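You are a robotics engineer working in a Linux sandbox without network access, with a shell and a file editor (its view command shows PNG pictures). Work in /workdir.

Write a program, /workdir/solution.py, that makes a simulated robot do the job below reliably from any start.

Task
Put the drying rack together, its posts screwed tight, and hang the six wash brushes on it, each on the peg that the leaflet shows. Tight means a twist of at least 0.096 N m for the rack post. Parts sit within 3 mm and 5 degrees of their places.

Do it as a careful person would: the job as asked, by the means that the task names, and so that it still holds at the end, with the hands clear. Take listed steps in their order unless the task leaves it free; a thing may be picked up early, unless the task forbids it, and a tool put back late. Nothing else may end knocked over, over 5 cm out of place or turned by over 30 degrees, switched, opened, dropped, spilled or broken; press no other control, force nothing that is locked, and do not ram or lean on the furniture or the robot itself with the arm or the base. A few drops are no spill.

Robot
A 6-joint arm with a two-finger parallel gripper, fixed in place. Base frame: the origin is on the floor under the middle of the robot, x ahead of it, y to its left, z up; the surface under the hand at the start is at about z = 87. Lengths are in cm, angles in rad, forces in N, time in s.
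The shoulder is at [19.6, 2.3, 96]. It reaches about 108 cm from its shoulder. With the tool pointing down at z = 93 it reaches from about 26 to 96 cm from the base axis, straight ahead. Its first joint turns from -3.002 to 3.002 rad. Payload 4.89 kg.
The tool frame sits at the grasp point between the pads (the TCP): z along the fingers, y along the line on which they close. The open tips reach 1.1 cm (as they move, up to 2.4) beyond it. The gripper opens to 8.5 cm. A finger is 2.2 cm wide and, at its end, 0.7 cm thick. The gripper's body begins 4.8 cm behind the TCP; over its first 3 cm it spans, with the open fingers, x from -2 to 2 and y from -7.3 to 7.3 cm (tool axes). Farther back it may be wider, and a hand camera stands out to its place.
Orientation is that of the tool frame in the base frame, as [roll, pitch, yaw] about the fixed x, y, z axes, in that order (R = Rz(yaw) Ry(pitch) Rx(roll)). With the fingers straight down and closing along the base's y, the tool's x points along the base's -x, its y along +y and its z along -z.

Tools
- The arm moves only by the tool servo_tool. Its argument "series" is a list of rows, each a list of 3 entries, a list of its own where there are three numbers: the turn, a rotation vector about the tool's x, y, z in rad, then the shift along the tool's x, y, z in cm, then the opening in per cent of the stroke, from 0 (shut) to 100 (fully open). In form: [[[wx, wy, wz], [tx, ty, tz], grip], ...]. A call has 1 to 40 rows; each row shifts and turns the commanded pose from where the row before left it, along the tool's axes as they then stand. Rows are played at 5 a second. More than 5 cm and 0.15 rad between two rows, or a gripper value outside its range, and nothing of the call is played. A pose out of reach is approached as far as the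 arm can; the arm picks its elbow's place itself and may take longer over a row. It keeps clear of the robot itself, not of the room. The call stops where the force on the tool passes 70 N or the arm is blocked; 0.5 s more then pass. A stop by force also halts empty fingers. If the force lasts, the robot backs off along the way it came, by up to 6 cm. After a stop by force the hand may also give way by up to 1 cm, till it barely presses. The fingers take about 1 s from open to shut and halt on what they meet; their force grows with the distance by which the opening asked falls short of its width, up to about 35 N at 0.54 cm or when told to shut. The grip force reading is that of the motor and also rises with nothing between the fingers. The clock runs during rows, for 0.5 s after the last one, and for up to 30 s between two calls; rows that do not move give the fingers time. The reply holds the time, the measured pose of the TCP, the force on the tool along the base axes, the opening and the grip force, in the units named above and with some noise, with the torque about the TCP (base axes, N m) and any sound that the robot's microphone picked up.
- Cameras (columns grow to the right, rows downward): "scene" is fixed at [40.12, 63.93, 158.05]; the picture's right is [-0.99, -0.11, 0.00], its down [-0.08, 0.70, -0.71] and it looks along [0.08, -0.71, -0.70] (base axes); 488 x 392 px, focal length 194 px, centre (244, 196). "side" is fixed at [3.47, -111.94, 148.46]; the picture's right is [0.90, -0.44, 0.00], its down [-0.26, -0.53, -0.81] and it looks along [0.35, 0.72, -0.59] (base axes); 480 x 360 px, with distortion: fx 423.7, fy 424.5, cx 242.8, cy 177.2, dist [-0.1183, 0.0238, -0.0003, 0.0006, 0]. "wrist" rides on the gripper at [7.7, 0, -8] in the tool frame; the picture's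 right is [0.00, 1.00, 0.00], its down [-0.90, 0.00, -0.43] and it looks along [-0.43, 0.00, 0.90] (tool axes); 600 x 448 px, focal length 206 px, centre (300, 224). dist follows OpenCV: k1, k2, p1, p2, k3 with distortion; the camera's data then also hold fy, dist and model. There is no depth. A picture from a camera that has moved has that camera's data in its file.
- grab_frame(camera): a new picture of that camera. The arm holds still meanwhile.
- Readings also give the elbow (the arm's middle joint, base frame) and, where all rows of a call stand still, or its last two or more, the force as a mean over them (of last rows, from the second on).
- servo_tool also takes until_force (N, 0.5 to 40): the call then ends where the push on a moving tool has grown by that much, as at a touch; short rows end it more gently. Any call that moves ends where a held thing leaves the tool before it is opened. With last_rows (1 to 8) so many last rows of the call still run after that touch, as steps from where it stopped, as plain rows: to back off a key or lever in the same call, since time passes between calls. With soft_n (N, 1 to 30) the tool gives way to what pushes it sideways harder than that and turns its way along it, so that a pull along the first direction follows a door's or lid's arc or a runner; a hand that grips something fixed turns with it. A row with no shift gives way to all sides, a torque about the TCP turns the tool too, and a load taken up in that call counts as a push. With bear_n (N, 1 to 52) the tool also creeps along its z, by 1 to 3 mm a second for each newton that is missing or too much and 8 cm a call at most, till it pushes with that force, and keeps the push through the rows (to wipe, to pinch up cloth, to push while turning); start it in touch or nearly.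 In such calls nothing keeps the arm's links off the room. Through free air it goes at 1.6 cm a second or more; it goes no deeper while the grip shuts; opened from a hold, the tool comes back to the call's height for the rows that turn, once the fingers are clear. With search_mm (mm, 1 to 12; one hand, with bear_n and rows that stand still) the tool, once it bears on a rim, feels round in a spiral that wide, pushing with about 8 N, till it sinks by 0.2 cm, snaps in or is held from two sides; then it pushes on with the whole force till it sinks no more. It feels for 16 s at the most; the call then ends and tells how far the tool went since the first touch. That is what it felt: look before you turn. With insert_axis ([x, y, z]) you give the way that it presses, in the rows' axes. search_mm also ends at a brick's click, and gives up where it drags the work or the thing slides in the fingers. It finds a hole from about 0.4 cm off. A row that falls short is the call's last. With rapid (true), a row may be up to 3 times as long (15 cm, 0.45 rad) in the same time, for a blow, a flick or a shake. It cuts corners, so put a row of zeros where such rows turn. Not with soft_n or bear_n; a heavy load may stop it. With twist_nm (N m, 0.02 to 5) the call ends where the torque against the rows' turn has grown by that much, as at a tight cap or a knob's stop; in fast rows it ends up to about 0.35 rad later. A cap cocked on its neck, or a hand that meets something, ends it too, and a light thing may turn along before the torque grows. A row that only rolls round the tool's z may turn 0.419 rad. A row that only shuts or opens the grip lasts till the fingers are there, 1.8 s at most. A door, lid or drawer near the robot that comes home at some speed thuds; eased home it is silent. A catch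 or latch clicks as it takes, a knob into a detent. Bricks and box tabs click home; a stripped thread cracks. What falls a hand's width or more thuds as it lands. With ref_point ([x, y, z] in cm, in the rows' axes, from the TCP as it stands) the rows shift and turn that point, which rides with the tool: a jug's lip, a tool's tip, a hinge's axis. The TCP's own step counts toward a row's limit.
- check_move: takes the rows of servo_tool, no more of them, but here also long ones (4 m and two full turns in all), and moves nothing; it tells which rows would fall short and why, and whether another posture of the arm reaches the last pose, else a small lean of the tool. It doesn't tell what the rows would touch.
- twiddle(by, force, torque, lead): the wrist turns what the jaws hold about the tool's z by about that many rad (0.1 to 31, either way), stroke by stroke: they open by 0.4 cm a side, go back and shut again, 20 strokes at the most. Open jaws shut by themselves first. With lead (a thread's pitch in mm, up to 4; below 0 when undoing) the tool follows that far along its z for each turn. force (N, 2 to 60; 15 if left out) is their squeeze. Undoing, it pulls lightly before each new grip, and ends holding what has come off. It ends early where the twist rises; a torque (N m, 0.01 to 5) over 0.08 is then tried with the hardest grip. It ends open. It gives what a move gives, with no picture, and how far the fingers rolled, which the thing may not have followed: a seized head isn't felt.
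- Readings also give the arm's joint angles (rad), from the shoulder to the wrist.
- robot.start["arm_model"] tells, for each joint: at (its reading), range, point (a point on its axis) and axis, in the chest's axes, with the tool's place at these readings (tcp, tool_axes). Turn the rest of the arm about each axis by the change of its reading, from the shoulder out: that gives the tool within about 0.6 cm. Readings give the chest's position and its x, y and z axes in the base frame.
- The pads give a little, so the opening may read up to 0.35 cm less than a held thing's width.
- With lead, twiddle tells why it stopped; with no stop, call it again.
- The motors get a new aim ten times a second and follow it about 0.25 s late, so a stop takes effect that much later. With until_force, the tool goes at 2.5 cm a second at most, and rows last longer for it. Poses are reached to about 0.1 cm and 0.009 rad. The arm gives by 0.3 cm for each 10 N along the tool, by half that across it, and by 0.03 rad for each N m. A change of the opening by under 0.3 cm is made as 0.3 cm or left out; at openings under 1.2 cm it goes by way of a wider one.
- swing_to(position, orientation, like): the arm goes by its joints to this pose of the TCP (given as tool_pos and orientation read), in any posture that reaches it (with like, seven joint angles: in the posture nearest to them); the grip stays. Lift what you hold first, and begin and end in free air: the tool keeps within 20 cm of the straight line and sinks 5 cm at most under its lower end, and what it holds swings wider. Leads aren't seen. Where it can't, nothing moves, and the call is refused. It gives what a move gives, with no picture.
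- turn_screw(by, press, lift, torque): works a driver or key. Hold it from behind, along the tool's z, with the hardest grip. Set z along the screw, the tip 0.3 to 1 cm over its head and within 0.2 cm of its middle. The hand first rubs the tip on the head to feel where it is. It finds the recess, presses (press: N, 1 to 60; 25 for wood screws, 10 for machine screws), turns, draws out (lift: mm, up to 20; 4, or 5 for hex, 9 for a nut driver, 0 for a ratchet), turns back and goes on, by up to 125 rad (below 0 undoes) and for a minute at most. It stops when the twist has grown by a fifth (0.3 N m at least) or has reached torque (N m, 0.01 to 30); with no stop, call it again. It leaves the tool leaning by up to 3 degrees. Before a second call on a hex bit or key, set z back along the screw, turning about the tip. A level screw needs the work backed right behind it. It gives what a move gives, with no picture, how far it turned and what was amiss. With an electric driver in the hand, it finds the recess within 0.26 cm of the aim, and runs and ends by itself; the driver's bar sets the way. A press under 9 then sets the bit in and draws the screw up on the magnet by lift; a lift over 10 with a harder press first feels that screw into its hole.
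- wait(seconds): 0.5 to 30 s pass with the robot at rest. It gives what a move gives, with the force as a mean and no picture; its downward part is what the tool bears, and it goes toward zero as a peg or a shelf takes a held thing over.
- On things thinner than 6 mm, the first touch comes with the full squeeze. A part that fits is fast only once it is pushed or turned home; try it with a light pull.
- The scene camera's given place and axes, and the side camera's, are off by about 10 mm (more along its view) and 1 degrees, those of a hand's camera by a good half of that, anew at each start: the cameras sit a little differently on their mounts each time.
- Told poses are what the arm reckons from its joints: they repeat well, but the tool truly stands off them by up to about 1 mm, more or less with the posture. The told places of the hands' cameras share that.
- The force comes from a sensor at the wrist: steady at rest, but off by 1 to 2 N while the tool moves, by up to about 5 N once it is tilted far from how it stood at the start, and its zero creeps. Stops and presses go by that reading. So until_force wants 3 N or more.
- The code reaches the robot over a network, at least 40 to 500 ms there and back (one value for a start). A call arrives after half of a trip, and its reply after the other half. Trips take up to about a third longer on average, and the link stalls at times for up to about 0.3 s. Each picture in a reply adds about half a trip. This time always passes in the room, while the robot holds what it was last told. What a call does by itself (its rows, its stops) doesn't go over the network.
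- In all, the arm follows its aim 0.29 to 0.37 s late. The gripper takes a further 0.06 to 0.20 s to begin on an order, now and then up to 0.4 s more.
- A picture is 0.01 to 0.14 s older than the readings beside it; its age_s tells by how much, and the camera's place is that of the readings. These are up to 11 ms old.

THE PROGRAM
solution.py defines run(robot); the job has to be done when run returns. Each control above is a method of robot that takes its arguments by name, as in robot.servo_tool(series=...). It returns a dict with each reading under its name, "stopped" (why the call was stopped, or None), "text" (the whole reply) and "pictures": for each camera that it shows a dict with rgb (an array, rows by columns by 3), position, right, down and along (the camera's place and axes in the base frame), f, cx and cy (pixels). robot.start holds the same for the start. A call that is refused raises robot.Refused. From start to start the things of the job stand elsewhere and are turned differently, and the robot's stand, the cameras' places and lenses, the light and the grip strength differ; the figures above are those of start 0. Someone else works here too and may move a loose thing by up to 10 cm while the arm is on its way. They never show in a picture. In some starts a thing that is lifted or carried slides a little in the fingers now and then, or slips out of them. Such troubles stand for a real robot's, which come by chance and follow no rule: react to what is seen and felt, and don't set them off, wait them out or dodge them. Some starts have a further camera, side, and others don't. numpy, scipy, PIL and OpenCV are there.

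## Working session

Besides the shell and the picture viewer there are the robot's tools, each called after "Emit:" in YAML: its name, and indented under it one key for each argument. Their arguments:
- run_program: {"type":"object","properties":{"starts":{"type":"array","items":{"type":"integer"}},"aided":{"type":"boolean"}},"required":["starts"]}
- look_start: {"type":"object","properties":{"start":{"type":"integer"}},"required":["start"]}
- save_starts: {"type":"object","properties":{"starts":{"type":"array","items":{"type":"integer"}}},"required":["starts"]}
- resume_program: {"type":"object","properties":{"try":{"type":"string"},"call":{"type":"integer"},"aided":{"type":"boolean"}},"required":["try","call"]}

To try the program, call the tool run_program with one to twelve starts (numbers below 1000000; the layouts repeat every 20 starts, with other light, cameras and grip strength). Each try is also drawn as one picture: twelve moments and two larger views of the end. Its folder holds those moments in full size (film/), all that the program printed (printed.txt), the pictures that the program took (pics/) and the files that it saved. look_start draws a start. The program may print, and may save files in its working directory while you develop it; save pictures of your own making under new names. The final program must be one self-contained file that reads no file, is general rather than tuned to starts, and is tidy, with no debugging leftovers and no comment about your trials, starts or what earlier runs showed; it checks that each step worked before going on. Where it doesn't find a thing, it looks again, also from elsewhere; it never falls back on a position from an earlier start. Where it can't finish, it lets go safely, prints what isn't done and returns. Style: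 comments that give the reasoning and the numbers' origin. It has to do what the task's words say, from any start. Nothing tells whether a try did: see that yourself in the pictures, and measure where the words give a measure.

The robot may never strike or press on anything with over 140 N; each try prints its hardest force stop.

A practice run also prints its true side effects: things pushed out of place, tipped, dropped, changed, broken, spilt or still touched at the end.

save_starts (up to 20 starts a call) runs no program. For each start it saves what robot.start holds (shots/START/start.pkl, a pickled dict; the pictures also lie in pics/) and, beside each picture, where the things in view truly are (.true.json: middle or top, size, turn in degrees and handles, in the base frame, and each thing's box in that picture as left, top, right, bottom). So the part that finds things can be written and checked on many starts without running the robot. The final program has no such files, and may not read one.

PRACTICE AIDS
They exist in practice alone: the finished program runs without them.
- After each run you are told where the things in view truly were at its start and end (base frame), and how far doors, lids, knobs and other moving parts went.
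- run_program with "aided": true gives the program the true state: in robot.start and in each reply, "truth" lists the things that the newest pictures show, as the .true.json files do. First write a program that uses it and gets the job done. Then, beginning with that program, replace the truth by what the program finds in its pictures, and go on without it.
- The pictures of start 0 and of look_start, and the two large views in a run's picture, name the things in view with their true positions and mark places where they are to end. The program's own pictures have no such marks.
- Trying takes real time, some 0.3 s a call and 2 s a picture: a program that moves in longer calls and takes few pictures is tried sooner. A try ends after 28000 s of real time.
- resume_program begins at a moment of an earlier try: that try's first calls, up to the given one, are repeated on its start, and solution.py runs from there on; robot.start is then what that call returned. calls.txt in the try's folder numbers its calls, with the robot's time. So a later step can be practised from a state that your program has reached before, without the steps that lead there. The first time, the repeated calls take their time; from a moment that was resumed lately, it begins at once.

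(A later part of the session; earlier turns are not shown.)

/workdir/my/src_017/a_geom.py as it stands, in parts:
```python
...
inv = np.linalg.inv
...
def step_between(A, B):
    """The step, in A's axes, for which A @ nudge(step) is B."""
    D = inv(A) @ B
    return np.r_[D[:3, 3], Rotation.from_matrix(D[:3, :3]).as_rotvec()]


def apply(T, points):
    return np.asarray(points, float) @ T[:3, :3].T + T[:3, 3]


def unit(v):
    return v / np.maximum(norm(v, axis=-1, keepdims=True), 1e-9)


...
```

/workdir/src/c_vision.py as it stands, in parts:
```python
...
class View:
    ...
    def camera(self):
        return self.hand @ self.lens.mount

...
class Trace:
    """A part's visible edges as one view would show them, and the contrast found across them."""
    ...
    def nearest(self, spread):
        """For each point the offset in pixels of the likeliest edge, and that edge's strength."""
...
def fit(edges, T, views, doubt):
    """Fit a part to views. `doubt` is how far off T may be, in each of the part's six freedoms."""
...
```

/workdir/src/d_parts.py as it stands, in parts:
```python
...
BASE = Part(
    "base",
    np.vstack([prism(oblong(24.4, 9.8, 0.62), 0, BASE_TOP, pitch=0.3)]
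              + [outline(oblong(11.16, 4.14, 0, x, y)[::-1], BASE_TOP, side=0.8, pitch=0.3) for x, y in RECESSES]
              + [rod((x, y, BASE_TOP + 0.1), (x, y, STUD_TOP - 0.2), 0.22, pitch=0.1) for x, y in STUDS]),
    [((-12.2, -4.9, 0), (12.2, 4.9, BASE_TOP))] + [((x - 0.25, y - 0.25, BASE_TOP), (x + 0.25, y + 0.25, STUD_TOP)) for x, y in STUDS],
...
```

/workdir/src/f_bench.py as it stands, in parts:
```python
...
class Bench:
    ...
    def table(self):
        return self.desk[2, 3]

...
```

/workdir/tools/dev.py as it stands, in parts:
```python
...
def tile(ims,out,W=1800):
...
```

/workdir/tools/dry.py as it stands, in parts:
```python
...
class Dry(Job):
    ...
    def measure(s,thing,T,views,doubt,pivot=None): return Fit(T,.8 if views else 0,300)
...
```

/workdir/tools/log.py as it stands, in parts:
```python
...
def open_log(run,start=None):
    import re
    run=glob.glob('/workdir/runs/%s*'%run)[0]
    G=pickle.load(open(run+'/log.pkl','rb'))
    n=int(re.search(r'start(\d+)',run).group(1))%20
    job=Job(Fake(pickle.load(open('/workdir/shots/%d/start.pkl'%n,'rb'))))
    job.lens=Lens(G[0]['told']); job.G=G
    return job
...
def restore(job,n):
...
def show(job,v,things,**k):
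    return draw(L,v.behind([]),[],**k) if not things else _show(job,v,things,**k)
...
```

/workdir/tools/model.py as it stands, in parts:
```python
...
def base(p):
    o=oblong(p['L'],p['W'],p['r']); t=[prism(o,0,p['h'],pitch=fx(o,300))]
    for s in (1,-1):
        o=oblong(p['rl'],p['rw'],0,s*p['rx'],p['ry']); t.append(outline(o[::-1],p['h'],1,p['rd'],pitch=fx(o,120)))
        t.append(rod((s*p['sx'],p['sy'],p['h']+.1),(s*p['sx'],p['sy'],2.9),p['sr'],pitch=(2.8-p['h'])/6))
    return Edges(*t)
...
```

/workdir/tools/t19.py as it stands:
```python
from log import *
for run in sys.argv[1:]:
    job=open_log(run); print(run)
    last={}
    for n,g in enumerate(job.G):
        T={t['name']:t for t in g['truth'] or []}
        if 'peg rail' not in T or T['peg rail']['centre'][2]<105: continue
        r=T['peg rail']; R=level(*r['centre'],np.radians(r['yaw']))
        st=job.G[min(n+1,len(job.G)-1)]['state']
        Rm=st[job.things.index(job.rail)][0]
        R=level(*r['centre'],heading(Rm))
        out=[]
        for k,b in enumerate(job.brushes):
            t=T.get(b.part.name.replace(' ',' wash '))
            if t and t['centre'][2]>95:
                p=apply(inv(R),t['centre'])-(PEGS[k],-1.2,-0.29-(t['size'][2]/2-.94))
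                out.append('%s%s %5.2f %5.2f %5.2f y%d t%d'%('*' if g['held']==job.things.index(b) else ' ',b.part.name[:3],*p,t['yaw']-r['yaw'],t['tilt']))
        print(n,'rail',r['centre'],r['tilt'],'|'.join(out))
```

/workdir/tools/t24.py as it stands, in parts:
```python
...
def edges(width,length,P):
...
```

View /workdir/my/s.png

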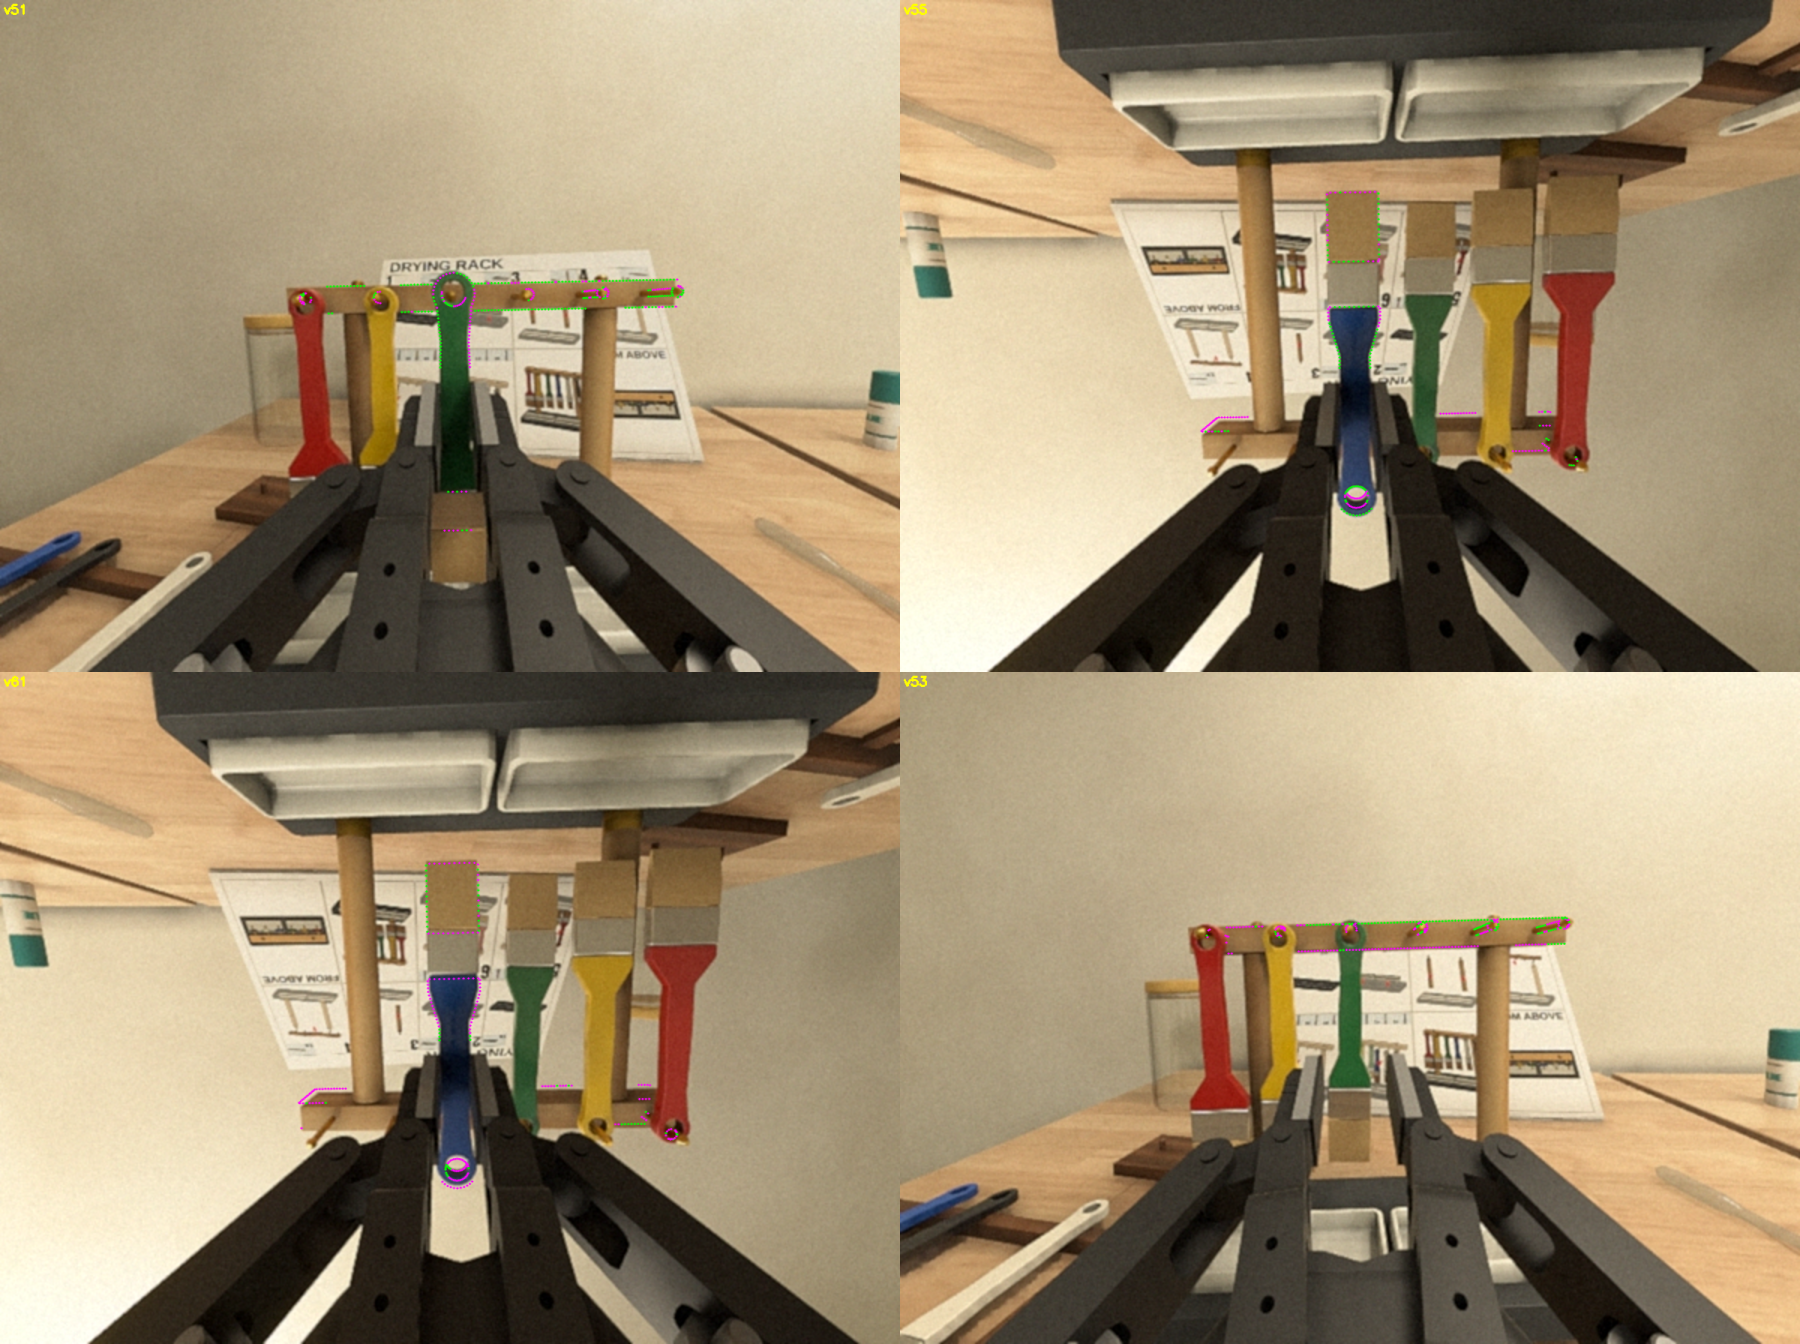

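```bash
cd /workdir/tools && cat > t31.py <<'E'
from log import *
job=open_log(sys.argv[1]); ims=[]
for n in map(int,sys.argv[2:]):
    v=restore(job,n)
    f=job.measure(job.base,job.base.T,[v],(0.2,0.1,0.005,0.01)); print(n,f.support,f.count,step_between(job.base.T,f.T))
    ims.append(show(job,v,[(job.base,f.T)],k=4))
tile(ims,'/workdir/my/s.png')
E
python3 t31.py 018_start16 55 56 58 30; sed -n 1,55p ../runs/018_start16/printed.txt | cut -c1-170 | grep -v "servo\|view"; python3 t19.py 018_start7 018_start19 018_start14 018_start17 | cut -c1-220 | awk 'NR%3==0'
```

```text
55 0.6852310302073916 495 [ 0.101 -0.056 -0.052 -0.     0.004 -0.002]
56 0.6327949215091087 353 [ 0.002 -0.082 -0.008 -0.01   0.006 -0.002]
58 0.7017634989642585 260 [ 0.01  -0.079 -0.07  -0.005  0.001 -0.004]
30 0.5985367885028179 489 [ 0.04   0.007  0.035 -0.002  0.006  0.003]
== find the desk #0 cpu 0
      sight_base  cpu 1.0 [[ 59.7 -70.   85.8] s0.58 l0.96 n358]
      sight_base  cpu 0.7 [[ 60.3 -70.7  85.3] s0.70 l0.83 n417]
      sight_base  cpu 0.7 [[ 59.  -69.9  86.5] s0.82 l0.96 n282]
      sight_base  cpu 0.6 [[ 58.9 -69.5  86.4] s0.81 l0.96 n288]
      sight_base  cpu 0.7 [[ 58.6 -70.   86.5] s0.77 l0.98 n383]
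      sight_base  cpu 0.7 [[ 58.7 -69.7  86.5] s0.86 l0.96 n370]
      sight_base  cpu 0.8 [[ 58.8 -69.7  86.5] s0.90 l0.86 n355]
      sight_base  cpu 0.8 [[ 58.8 -69.8  86.6] s0.73 l0.95 n487]
      sight_base  cpu 0.7 [[ 58.7 -69.7  86.7] s0.90 l0.96 n394]
      sight_base  cpu 0.7 [[ 58.8 -69.7  86.8] s0.73 l0.86 n427]
   mount [-0.145 -0.22  -0.634 -0.006 -0.005  0.019] desk [ 58.736 -69.695  86.97 ] -82.23581480380992
== survey #24 cpu 10
      spot post cpu 0.9 [[ 56.2 -41.6  88.2] s0.59 l0.82 n661] [[ 55.6 -48.   88.2] s0.57 l0.87 n693] [[ 53.7 -49.7  88.2] s0.29 l0.65 n719]
      spot post cpu 0.8 [[ 55.6 -48.   88.2] s0.57 l0.87 n693] [[ 53.7 -49.7  88.2] s0.29 l0.65 n719] [[ 69.5 -30.8  88.2] s0.25 l0.60 n367]
      spot holder cpu 1.0 [[ 55.8 -44.8  87. ] s0.89 l0.86 n208] [[ 42.4 -38.1  87. ] s0.44 l0.75 n464] [[ 42.6 -33.9  87. ] s0.39 l0.87 n421]
      spot dish cpu 1.7 [[ 47.4 -56.8  87. ] s0.62 l0.92 n589] [[ 47.7 -73.1  87. ] s0.59 l0.93 n638] [[ 78.  -47.6  87. ] s0.39 l0.79 n267]
      spot dish cpu 1.7 [[ 47.7 -73.1  87. ] s0.59 l0.93 n638] [[ 78.  -47.6  87. ] s0.39 l0.79 n267] [[ 71.8 -47.6  87. ] s0.38 l0.79 n354]
      spot rail cpu 3.0 [[ 39.2 -68.8  87. ] s0.62 l0.88 n1267] [[ 39.7 -72.6  87. ] s0.44 l0.87 n1303] [[ 38.6 -65.1  87. ] s0.41 l0.84 n1236]
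      spot red brush cpu 1.6 [[ 47.7 -39.1  88.5] s0.74 l0.95 n533] [[ 39.1 -38.4  88.5] s0.37 l0.90 n548] [[ 16.5 -40.5  88.5] s0.30 l0.05 n208]
      spot yellow brush cpu 1.6 [[ 48.6 -26.8  88.5] s0.80 l0.92 n291] [[ 40.3 -26.2  88.5] s0.30 l0.87 n368] [[ 47.5 -47.4  88.5] s0.53 l0.05 n668]
      spot green brush cpu 1.6 [[ 47.2 -47.3  88.5] s0.77 l0.95 n635] [[ 39.3 -46.8  88.5] s0.37 l0.89 n635] [[ 47.5 -43.2  88.5] s0.39 l0.07 n613]
      spot blue brush cpu 2.3 [[ 48.3 -30.9  88.5] s0.74 l0.95 n356] [[ 40.8 -30.3  88.5] s0.35 l0.88 n400] [[ 47.8 -43.4  88.5] s0.47 l0.08 n585]
      spot white brush cpu 2.3 [[ 47.5 -43.2  88.5] s0.68 l0.97 n557] [[ 40.1 -42.7  88.5] s0.39 l0.92 n564] [[ 70.4 -46.4  88.5] s0.34 l0.94 n198]
      spot black brush cpu 2.0 [[ 48.  -35.1  88.5] s0.69 l0.89 n380] [[ 41.3 -34.7  88.5] s0.41 l0.81 n403] [[ 29.7 -35.3  88.5] s0.33 l0.94 n152]
30 rail [46.1, -64.2, 109.4] 0 
33 rail [46.1, -64.3, 106.6] 0 *red -0.11 -3.63  0.30 y0 t0
36 rail [46.1, -64.3, 106.6] 0  red -0.09 -0.14  0.00 y0 t0
39 rail [46.1, -64.3, 106.6] 0  red  0.01 -0.16  0.00 y0 t0| yel  0.02 -0.16  0.00 y-1 t1
42 rail [46.1, -64.3, 106.6] 0  red  0.00 -0.13  0.00 y0 t0| yel  0.02 -0.14  0.00 y-1 t1|*gre -0.11 -2.75  0.30 y-1 t1
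45 rail [46.1, -64.3, 106.6] 1  red -0.00  0.00 -0.10 y-1 t1| yel  0.01 -0.12 -0.10 y-1 t1| gre  0.02 -0.24 -0.10 y-1 t1|*blu  0.01 -3.76  0.20 y0 t1
48 rail [46.1, -64.3, 106.6] 1  red -0.00 -0.00 -0.10 y-1 t1| yel -0.09 -0.02 -0.10 y0 t1| gre  0.02 -0.14 -0.10 y-1 t1| blu -0.07 -0.06 -0.10 y0 t2
51 rail [46.1, -64.3, 106.6] 1  red  0.00 -0.03 -0.10 y-1 t1| yel -0.09 -0.04 -0.10 y0 t1| gre  0.03 -0.14 -0.10 y-1 t1| blu -0.06 -0.06 -0.10 y0 t2| whi -0.06  0.03 -0.10 y0 t2
54 rail [46.1, -64.3, 106.6] 1  red -0.01  0.06 -0.10 y-1 t1| yel -0.10  0.01 -0.10 y0 t1| gre  0.01 -0.13 -0.10 y-1 t1| blu -0.08 -0.07 -0.10 y0 t2| whi -0.07 -0.02 -0.10 y0 t2|*bla -0.12 -2.56  0.20 y0 t2
57 rail [46.1, -64.3, 106.6] 2  red -0.01  0.15 -0.10 y-1 t2| yel -0.10  0.11 -0.10 y0 t2| gre  0.01 -0.03 -0.10 y-2 t2| blu -0.07 -0.07 -0.10 y0 t2| whi -0.07  0.09 -0.10 y0 t2| bla  0.05 -0.05 -0.10 y0 t2
29 rail [50.4, -58.6, 109.5] 0 
32 rail [50.4, -58.6, 106.6] 0 *red  0.03 -3.72  0.40 y0 t0
35 rail [50.4, -58.6, 106.6] 0  red -0.04 -0.22  0.00 y-1 t0
38 rail [50.4, -58.6, 106.6] 0  red -0.03 -0.14 -0.10 y-1 t0| yel -0.02 -0.17 -0.10 y-1 t1
41 rail [50.4, -58.6, 106.6] 0  red -0.04 -0.11 -0.10 y-1 t0| yel -0.03 -0.15 -0.10 y-1 t1|*gre  0.06 -2.58  0.30 y-1 t1
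44 rail [50.4, -58.6, 106.6] 1  red -0.04 -0.11 -0.10 y0 t1| yel -0.03 -0.05 -0.10 y0 t1| gre  0.08 -0.18 -0.10 y-1 t1|*blu  0.16 -3.62  0.20 y0 t1
47 rail [50.4, -58.6, 106.6] 1  red -0.03 -0.03 -0.10 y0 t1| yel -0.03 -0.06 -0.10 y0 t1| gre  0.08 -0.19 -0.10 y-1 t1| blu -0.11 -0.11 -0.10 y0 t1
50 rail [50.4, -58.6, 106.6] 1  red -0.04  0.05 -0.10 y0 t1| yel -0.03 -0.01 -0.10 y0 t1| gre  0.07 -0.17 -0.10 y-1 t1| blu -0.01 -0.03 -0.10 y0 t1| whi -0.10  0.01 -0.10 y0 t2
53 rail [50.4, -58.6, 106.6] 1  red -0.05  0.09 -0.10 y0 t1| yel -0.04  0.01 -0.10 y0 t1| gre  0.07 -0.16 -0.10 y-1 t1| blu -0.02 -0.04 -0.10 y0 t1| whi -0.11 -0.01 -0.10 y0 t2|*bla -0.05 -2.58  0.30 y0 t1
56 rail [50.4, -58.6, 106.6] 1  red -0.04  0.04 -0.10 y0 t1| yel -0.03 -0.02 -0.10 y0 t1| gre  0.08 -0.17 -0.10 y-1 t1| blu -0.11 -0.03 -0.10 y0 t1| whi -0.10  0.12 -0.10 y0 t1| bla -0.09 -0.03 -0.10 y0 t1
29 rail [46.5, -63.3, 109.5] 0 
32 rail [46.5, -63.4, 106.6] 0 *red  0.11 -3.58  0.30 y0 t0
35 rail [46.6, -63.5, 106.6] 0  red -0.07  0.08  0.00 y0 t2
38 rail [46.6, -63.5, 106.6] 0  red -0.07  0.10  0.00 y1 t2| yel -0.07 -0.16  0.00 y1 t0
41 rail [46.6, -63.5, 106.6] 0  red -0.06  0.03  0.00 y1 t2| yel -0.06 -0.20  0.00 y1 t0|*gre -0.05 -2.64  0.30 y0 t0
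44 rail [46.6, -63.5, 106.6] 1  red -0.06  0.16  0.00 y1 t2| yel -0.05 -0.09 -0.10 y2 t1| gre -0.02  0.07 -0.10 y0 t1|*blu -0.02 -3.59  0.30 y0 t1
47 rail [46.6, -63.5, 106.6] 1  red -0.05  0.26  0.00 y1 t2| yel -0.06 -0.08 -0.10 y2 t1| gre -0.02  0.07 -0.10 y0 t1| blu  0.01  0.02  0.00 y-1 t2
50 rail [46.6, -63.5, 106.6] 2  red -0.05  0.28  0.00 y1 t2| yel -0.06 -0.07 -0.10 y2 t1| gre -0.02  0.07 -0.10 y-1 t1| blu  0.01  0.12 -0.10 y-1 t2| whi -0.07  0.07 -0.10 y1 t1
53 rail [46.6, -63.5, 106.6] 2  red -0.05  0.26  0.00 y1 t2| yel -0.06 -0.08 -0.10 y2 t1| gre -0.02  0.07 -0.10 y-1 t1| blu  0.01  0.12 -0.10 y-1 t2| whi -0.06  0.08 -0.10 y1 t1|*bla  0.03 -2.48  0.30 y0 t1
56 rail [46.6, -63.5, 106.6] 2  red -0.04  0.39  0.00 y1 t2| yel -0.05  0.04 -0.10 y2 t2| gre -0.01  0.18 -0.10 y-1 t2| blu  0.01  0.12 -0.10 y-1 t2| whi -0.07  0.06 -0.10 y1 t2| bla -0.03  0.20 -0.10 y1 t2
59 rail [46.6, -63.5, 106.6] 2  red -0.04  0.39  0.00 y1 t2| yel -0.05  0.04 -0.10 y2 t2| gre -0.01  0.18 -0.10 y-1 t2| blu  0.01  0.12 -0.10 y-1 t2| whi -0.07  0.06 -0.10 y1 t2| bla -0.03  0.20 -0.10 y1 t2
62 rail [46.6, -63.5, 106.6] 2  red -0.04  0.39  0.00 y1 t2| yel -0.05  0.04 -0.10 y2 t2| gre -0.01  0.18 -0.10 y-1 t2| blu  0.01  0.12 -0.10 y-1 t2| whi -0.07  0.06 -0.10 y1 t2| bla -0.03  0.20 -0.10 y1 t2
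31 rail [27.5, -68.6, 109.4] 0 
34 rail [27.5, -68.6, 106.6] 0 *red -0.05 -3.64  0.40 y-1 t0
37 rail [27.5, -68.6, 106.6] 0  red  0.03 -0.18  0.00 y0 t1
40 rail [27.5, -68.7, 106.6] 0  red -0.02  0.14  0.00 y0 t0| yel -0.11  0.26  0.00 y1 t1
43 rail [27.5, -68.7, 106.6] 0  red -0.01  0.04  0.00 y0 t0| yel -0.10  0.20  0.00 y1 t1|*gre  0.20 -2.51  0.30 y0 t0
46 rail [27.5, -68.7, 106.6] 2  red -0.03  0.22 -0.10 y0 t2| yel -0.07  0.45 -0.10 y1 t2| gre  0.05  0.20 -0.10 y1 t2|*blu -0.07 -3.60  0.20 y0 t2
49 rail [27.5, -68.7, 106.6] 2  red -0.02  0.13 -0.10 y0 t2| yel -0.06  0.40 -0.10 y1 t2| gre  0.06  0.18 -0.10 y0 t2| blu  0.09  0.02 -0.10 y-1 t2
52 rail [27.5, -68.7, 106.6] 2  red -0.03  0.18 -0.10 y0 t2| yel -0.06  0.43 -0.10 y1 t2| gre  0.05  0.19 -0.10 y0 t2| blu  0.00  0.07 -0.10 y-1 t2| whi  0.10 -0.03 -0.10 y-1 t2
55 rail [27.5, -68.7, 106.6] 2  red -0.04  0.25 -0.10 y0 t2| yel -0.07  0.47 -0.10 y1 t2| gre  0.04  0.20 -0.10 y0 t2| blu -0.00  0.06 -0.10 y-1 t2| whi  0.09 -0.07 -0.10 y-1 t2|*bla -0.06 -2.37  0.10 y0 t3
58 rail [27.5, -68.7, 106.6] 3  red  0.02  0.33 -0.10 y0 t2| yel -0.01  0.55 -0.10 y1 t2| gre -0.04  0.26 -0.10 y0 t3| blu  0.06  0.14 -0.10 y-1 t2| whi  0.07  0.07 -0.10 y-1 t3| bla  0.08  0.01 -0.10 y1 t3
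61 rail [27.5, -68.7, 106.6] 3  red  0.03  0.30 -0.10 y0 t2| yel -0.01  0.53 -0.10 y1 t2| gre -0.03  0.26 -0.10 y0 t3| blu  0.06  0.14 -0.10 y-1 t2| whi  0.07  0.09 -0.10 y-1 t3| bla  0.08  0.04 -0.10 y1 t3
64 rail [27.5, -68.7, 106.6] 3  red  0.03  0.30 -0.10 y0 t2| yel -0.01  0.53 -0.10 y1 t2| gre -0.03  0.26 -0.10 y0 t3| blu  0.06  0.14 -0.10 y-1 t2| whi  0.07  0.09 -0.10 y-1 t3| bla  0.08  0.04 -0.10 y1 t3
67 rail [27.5, -68.7, 106.6] 3  red  0.03  0.30 -0.10 y0 t2| yel -0.01  0.53 -0.10 y1 t2| gre -0.03  0.26 -0.10 y0 t3| blu  0.06  0.14 -0.10 y-1 t2| whi  0.07  0.09 -0.10 y-1 t3| bla  0.08  0.04 -0.10 y1 t3
```

```bash
cd /workdir && awk '/== red brush/,/== green brush/' runs/018_start17/printed.txt | cut -c1-170; awk '/== black brush/,/== inspect/' runs/018_start17/printed.txt | cut -c1-170 | head -30
```

```text
== red brush #132 cpu 36
    #133 servo t476 2  [28.53, -69.7, 113.2] F [-0.4, 0.4, -0.3] w 2.71  
    #134 servo t485 40  [42.35, -39.79, 102.31] F [-0.8, 0.5, 0.3] w 2.71  
    #135 servo t487 4  [42.34, -39.76, 95.12] F [-0.6, 1.0, 0.4] w 2.71  
    #136 view 33
      fit red brush v[33] s0.66 l0.77 n290 step [ 0.021 -0.032 -0.     0.     0.    -0.002] mid [ 38.894 -36.64   88.651]
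    #137 servo t488 2  [42.11, -39.59, 94.26] F [-0.2, 1.0, 0.3] w 2.71  
    #138 servo t491 10 {'until_force': 6.0} [41.13, -38.71, 90.42] F [-0.7, 0.7, 0.2] w 2.71  
    #139 servo t493 2  [41.13, -38.71, 90.43] F [-0.2, 0.7, 0.8] w 1.35  
    #140 servo t494 4  [41.1, -38.65, 92.43] F [-0.4, 1.0, -0.4] w 1.35  
    #141 servo t499 18  [31.31, -57.65, 103.21] F [0.3, 0.5, -2.5] w 1.35  
    #142 view 34
      fit red brush v[34] s0.54 l0.49 n128 step [ 0.009 -0.019 -0.005 -0.001  0.001 -0.003] mid [ 32.349 -59.076 100.166]
      fit red brush v[34] s0.53 l0.49 n133 step [-0.116 -0.057 -0.196 -0.001  0.02  -0.013] mid [ 32.407 -59.113 100.042]
      fit red brush v[34] s0.56 l0.51 n130 step [-0.141 -0.054 -0.196 -0.002  0.07  -0.005] mid [ 32.179 -58.873 100.032]
      fit red brush v[34] s0.56 l0.52 n130 step [-0.16  -0.056 -0.213 -0.003  0.071 -0.007] mid [ 32.192 -58.878 100.014]
      fit rail v[34] s0.57 l0.62 n526 step [ 0.057 -0.062 -0.095 -0.005  0.     0.003] mid [ 27.47  -68.531 106.663]
    #143 servo t501 2  [31.92, -58.48, 103.13] F [-0.1, 0.7, -1.7] w 1.35  
    #144 view 35
      fit red brush v[35] s0.57 l0.47 n129 step [-0.01  -0.031 -0.011 -0.     0.001  0.   ] mid [ 32.936 -59.926 100.075]
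      fit red brush v[35] s0.59 l0.47 n132 step [-0.163 -0.044 -0.203 -0.002  0.011 -0.013] mid [ 33.07  -59.986  99.923]
      fit red brush v[35] s0.57 l0.47 n129 step [-0.109 -0.031 -0.118 -0.     0.009  0.   ] mid [ 32.965 -59.97   99.975]
      fit red brush v[35] s0.56 l0.47 n130 step [-0.059 -0.016 -0.062 -0.002  0.004 -0.008] mid [ 33.011 -59.913 100.027]
      fit rail v[35] s0.59 l0.87 n474 step [-0.027 -0.1    0.029  0.003  0.001 -0.004] mid [ 27.436 -68.429 106.687]
    #145 servo t502 2  [31.93, -58.37, 103.13] F [0.0, 0.3, -1.8] w 1.35  
      offset [ 0.023 -2.497  0.009]
      offset [ 0.023 -2.497  0.009]
      offset [ 0.023 -2.497  0.009]
    #146 servo t506 14 {'until_force': 3.0} [33.4, -60.4, 103.13] F [0.0, 0.9, -2.2] w 1.35  
      offset [0.008 0.01  0.012]
    #147 servo t508 4  [33.4, -60.47, 102.95] F [0.0, 0.7, -2.1] w 1.35  
    #148 servo t509 2  [33.39, -60.46, 102.98] F [0.0, 0.2, -1.6] w 2.71  
    #149 servo t511 7  [30.7, -56.59, 104.69] F [0.2, 0.0, -2.3] w 2.71  
    #150 view 36
      fit rail v[36] s0.59 l0.88 n587 step [-0.012  0.02  -0.022  0.005 -0.001 -0.002] mid [ 27.459 -68.432 106.657]
      fit red brush v[36] s0.69 l0.82 n275 step [ 0.042 -0.023  0.048  0.015  0.007  0.006] mid [ 34.351 -61.89   99.761]
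== yellow brush #150 cpu 38
    #151 servo t520 36  [50.8, -30.77, 95.82] F [-1.3, 0.6, 0.3] w 2.71  
    #152 view 37
      fit yellow brush v[37] s0.66 l0.86 n252 step [-0.084 -0.058 -0.     0.     0.     0.003] mid [ 47.308 -27.692  88.651]
    #153 servo t521 3  [50.37, -30.5, 94.87] F [-0.1, 0.4, 0.4] w 2.71  
    #154 servo t524 9 {'until_force': 6.0} [49.39, -29.6, 91.15] F [-0.7, 0.7, -0.2] w 2.71  
    #155 servo t526 2  [49.39, -29.6, 91.17] F [-0.8, 0.8, 0.3] w 1.35  
    #156 servo t527 4  [49.36, -29.58, 93.08] F [-0.7, 0.7, -0.7] w 1.35  
    #157 servo t532 19  [27.81, -59.1, 103.09] F [0.4, 0.7, -2.1] w 1.35  
    #158 view 38
      fit yellow brush v[38] s0.56 l0.46 n180 step [ 0.101  0.016 -0.017 -0.    -0.009 -0.   ] mid [ 29.327 -61.207 100.372]
      fit yellow brush v[38] s0.64 l0.44 n181 step [-0.046  0.012  0.202  0.002 -0.016  0.001] mid [ 29.215 -61.072 100.225]
      fit yellow brush v[38] s0.64 l0.44 n181 step [-0.048  0.018  0.199  0.001 -0.016  0.002] mid [ 29.219 -61.074 100.223]
      fit yellow brush v[38] s0.57 l0.45 n179 step [ 0.072  0.021  0.022  0.001 -0.03  -0.002] mid [ 29.399 -61.274 100.346]
      fit rail v[38] s0.61 l0.87 n222 step [0.034 0.081 0.021 0.003 0.001 0.005] mid [ 27.47  -68.52  106.674]
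    #159 servo t534 2  [28.53, -60.28, 103.08] F [-0.6, 0.2, -2.2] w 1.35  
    #160 view 39
      fit yellow brush v[39] s0.58 l0.46 n180 step [-0.006 -0.007 -0.    -0.    -0.002 -0.001] mid [ 29.941 -62.241 100.19 ]
      fit yellow brush v[39] s0.57 l0.46 n180 step [-0.008 -0.007 -0.003  0.003  0.009 -0.   ] mid [ 29.896 -62.183 100.189]
      fit yellow brush v[39] s0.60 l0.45 n180 step [-0.003 -0.007 -0.004  0.004 -0.005 -0.001] mid [ 29.951 -62.255 100.193]
      fit yellow brush v[39] s0.61 l0.45 n180 step [-0.004 -0.007 -0.002  0.006 -0.006 -0.001] mid [ 29.956 -62.258 100.193]
      fit rail v[39] s0.61 l0.94 n210 step [ 0.138  0.2    0.046 -0.002 -0.001  0.014] mid [ 27.459 -68.777 106.725]
    #161 servo t535 2  [28.38, -60.49, 103.21] F [-0.4, 0.1, -2.5] w 1.35  
      offset [ 0.016 -2.464  0.015]
      offset [ 0.016 -2.464  0.015]
      offset [ 0.016 -2.464  0.015]
    #162 servo t539 14 {'until_force': 3.0} [29.9, -62.49, 103.22] F [0.1, 0.9, -2.3] w 1.35  
      offset [-0.016  0.048  0.014]
    #163 servo t540 4  [29.89, -62.51, 103.04] F [0.2, 0.2, -1.9] w 1.35  
    #164 servo t542 2  [29.9, -62.51, 102.97] F [-0.2, 0.4, -1.6] w 2.71  
    #165 servo t544 6  [27.13, -58.76, 104.79] F [0.4, -0.4, -2.2] w 2.71  
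    #166 view 40
      fit rail v[40] s0.45 l0.49 n340 step [ 0.022  0.191  0.016  0.021  0.004 -0.007] mid [ 27.552 -68.926 106.71 ]
      fit yellow brush v[40] s0.69 l0.75 n229 step [ 0.023  0.043 -0.341  0.066  0.034 -0.024] mid [ 31.512 -64.383 100.017]
== green brush #166 cpu 39
== red brush #242 cpu 45
== yellow brush #242 cpu 45
    #243 servo t686 10  [27.21, -54.61, 109.84] F [-0.5, 0.5, -0.5] w 2.77  
    #244 view 62
    #245 servo t690 15  [28.59, -54.82, 110.06] F [-1.6, -0.1, 0.2] w 2.77  
    #246 view 63
      fit yellow brush v[62, 63] s0.64 l0.89 n335 step [ 0.136  0.073 -0.258 -0.011 -0.011 -0.008] mid [ 31.68  -64.61  100.126]
      fit yellow brush v[62, 63] s0.63 l0.89 n357 step [ 0.121  0.114 -0.351  0.033 -0.006 -0.005] mid [ 31.732 -64.646 100.11 ]
    #247 servo t694 15  [29.13, -63.12, 113.6] F [0.1, 1.1, -0.8] w 2.77  
    #248 view 64
    #249 servo t699 19  [30.64, -55.32, 110.28] F [-2.2, -0.7, -0.2] w 2.77  
    #250 view 65
      fit yellow brush v[62, 63, 64, 65] s0.59 l0.90 n848 step [-0.221  0.013  0.012  0.007 -0.015  0.   ] mid [ 31.744 -64.674  99.906]
      fit yellow brush v[64, 65] s0.57 l0.91 n520 step [ 0.032 -0.01   0.02  -0.014 -0.004 -0.001] mid [ 31.739 -64.679  99.939]
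      fit holder v[62, 63] s0.69 l0.84 n298 step [-0.024  0.059 -0.     0.     0.     0.002] mid [ 46.163 -49.251  88.251]
      fit yellow brush v[62, 63] s0.64 l0.89 n327 step [ 0.002  0.006  0.06   0.007  0.    -0.   ] mid [ 31.71  -64.626  99.939]
== green brush #250 cpu 46
== black brush #215 cpu 42
    #216 servo t640 18  [45.13, -36.84, 95.17] F [-1.1, 0.2, 0.3] w 2.77  
    #217 view 53
      fit black brush v[53] s0.58 l0.85 n231 step [ 0.062  0.003  0.    -0.    -0.     0.011] mid [ 42.389 -34.377  88.651]
    #218 servo t642 2  [44.9, -36.62, 94.21] F [-0.7, 0.7, 0.3] w 2.77  
    #219 servo t644 10 {'until_force': 6.0} [43.86, -35.75, 90.43] F [-0.5, 0.7, 0.6] w 2.77  
    #220 servo t646 2  [43.86, -35.75, 90.44] F [-0.5, 1.0, 0.6] w 1.39  
    #221 servo t648 4  [43.88, -35.75, 92.48] F [-1.0, 1.1, -0.4] w 1.39  
    #222 servo t652 18  [15.86, -68.8, 102.95] F [0.0, 0.4, -1.9] w 1.39  
    #223 view 54
      fit black brush v[54] s0.58 l0.53 n140 step [-0.03  -0.042  0.002 -0.     0.005  0.003] mid [ 16.916 -70.288 100.965]
      fit black brush v[54] s0.57 l0.53 n140 step [-0.151 -0.075 -0.193 -0.     0.022  0.   ] mid [ 16.963 -70.383 100.849]
      fit black brush v[54] s0.58 l0.53 n140 step [-0.264 -0.072 -0.241 -0.002  0.022  0.001] mid [ 16.991 -70.423 100.737]
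      fit black brush v[54] s0.53 l0.55 n141 step [-0.179 -0.078 -0.192 -0.003  0.116 -0.012] mid [ 16.705 -69.914 100.841]
      fit rail v[54] s0.59 l0.64 n441 step [-0.031  0.045 -0.005  0.014  0.006  0.007] mid [ 27.402 -68.551 106.688]
    #224 servo t654 2  [16.62, -69.83, 102.79] F [0.2, 0.5, -2.0] w 1.39  
    #225 view 55
      fit black brush v[55] s0.60 l0.70 n141 step [ 0.043 -0.023 -0.081 -0.002  0.009 -0.009] mid [ 17.751 -71.34  100.881]
      fit black brush v[55] s0.59 l0.70 n141 step [-0.03  -0.032 -0.152  0.001  0.013 -0.01 ] mid [ 17.778 -71.384 100.811]
      fit black brush v[55] s0.60 l0.70 n141 step [-0.012 -0.03  -0.138  0.001  0.012 -0.01 ] mid [ 17.773 -71.374 100.827]
      fit black brush v[55] s0.59 l0.70 n141 step [ 0.018 -0.025 -0.115 -0.002  0.011 -0.01 ] mid [ 17.764 -71.357 100.857]
      fit rail v[55] s0.59 l0.55 n396 step [ 0.009  0.011 -0.026 -0.006 -0.001 -0.001] mid [ 27.406 -68.569 106.671]
    #226 servo t656 2  [16.63, -69.8, 102.73] F [0.2, 0.4, -1.9] w 1.39  
      offset [-0.037 -2.448  0.004]
      offset [-0.037 -2.448  0.004]
      offset [-0.037 -2.448  0.004]
    #227 servo t659 14 {'until_force': 3.0} [18.04, -71.72, 102.8] F [-0.5, 0.2, -2.4] w 1.39  
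      offset [-0.036 -0.065 -0.024]
    #228 servo t661 4  [18.04, -71.72, 102.64] F [0.2, -0.3, -2.0] w 1.39  
    #229 servo t662 2  [18.04, -71.72, 102.63] F [0.2, -0.1, -2.2] w 2.77  
```

View /workdir/my/s.png

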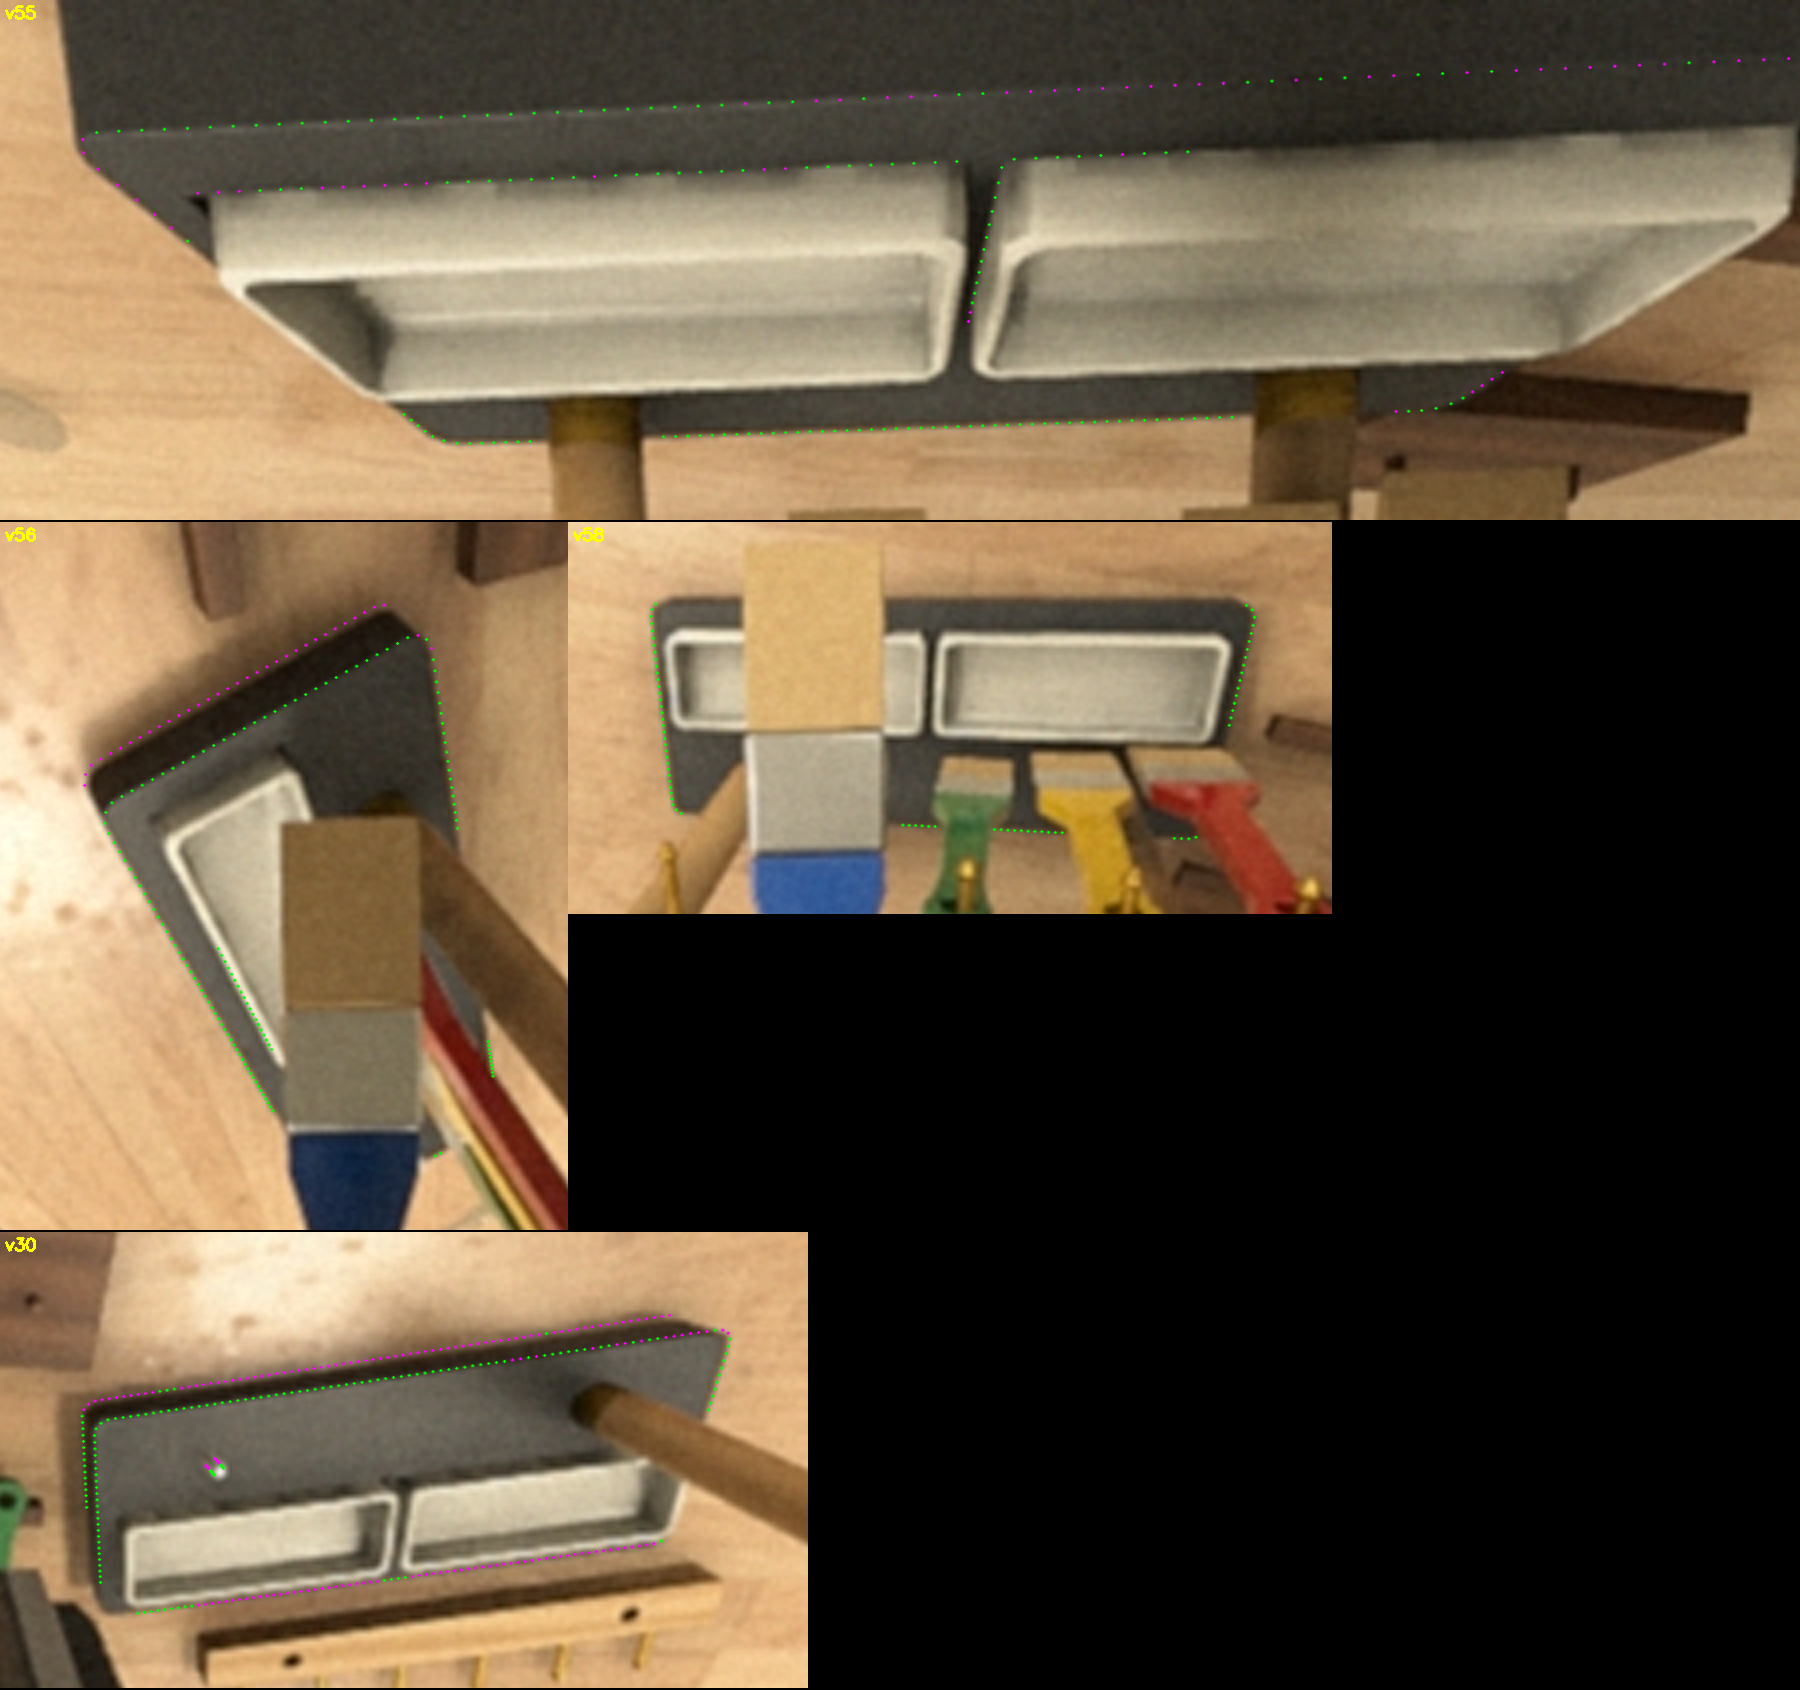

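```bash
cd /workdir/tools && cat > t32.py <<'E'
# base model: mean offset (cm, outward) of each edge class, over many views
from log import *
res={}
for run in ['018_start7','018_start19','018_start14','018_start17','018_start4','018_start16']:
    job=open_log(run)
    mount=job.G[20]['mount']
    for n in range(3,10):
        v=restore(job,n); job.lens.mount=mount; job.lens.doubt_px=4
        T0=job.G[11]['state'][0][0]
        f=fit(BASE.edges,T0,[v],np.repeat([.2,.005],3))
        t=Trace(BASE.edges,f.T,v,3); o,s=t.nearest(1.0)
        tab=BASE.edges.table[t.seen]
        out=unit(tab[:,9:12]); perpx=(t.by_part[:,:3]*out).sum(1); perz=t.by_part[:,2]
        eye=apply(inv(f.T),v.camera[:3,3]); near=((eye-tab[:,:3])*out).sum(1)>0
        outer=(np.abs(tab[:,0])>11.8)|(np.abs(tab[:,1])>4.5)
        for name,m in dict(bottom=(tab[:,2]<.1)&(tab[:,12]==0),top_far=outer&(tab[:,2]>1.9)&~near&(tab[:,12]==0),top_near=outer&(tab[:,2]>1.9)&near&(tab[:,12]==0),rec_far=~outer&(tab[:,12]==0)&~near,rec_near=~outer&(tab[:,12]==0)&near).items():
            m=m&(s>.3)
            res.setdefault(name,[]).append(np.c_[o,perpx,perz,s][m])
for k,r in res.items():
    r=np.vstack(r); A=r[:,1:3]; w=np.ones(len(r))
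    for _ in range(5):
        x=np.linalg.lstsq(A*w[:,None],r[:,0]*w,rcond=None)[0]; w=1/np.sqrt(1+((r[:,0]-A@x)/.4)**2)
    print(k,len(r),'out,up',x,'px rms',np.sqrt(np.median(r[:,0]**2)),'->',np.sqrt(np.median((r[:,0]-A@x)**2)))
E
python3 t32.py
```

```text
bottom 293 out,up [0.014 0.36 ] px rms 0.5493781091293007 -> 0.11424109499123114
top_far 7566 out,up [-0.004  0.01 ] px rms 0.06805242179795001 -> 0.06612150026603913
top_near 585 out,up [ 0.005 -0.003] px rms 0.2359201488698601 -> 0.24053761631169568
rec_far 2591 out,up [-0.009  0.014] px rms 0.20384466220903213 -> 0.20765659534432707
rec_near 2782 out,up [-0.012 -0.031] px rms 0.11977726424468459 -> 0.12103664772909392
```

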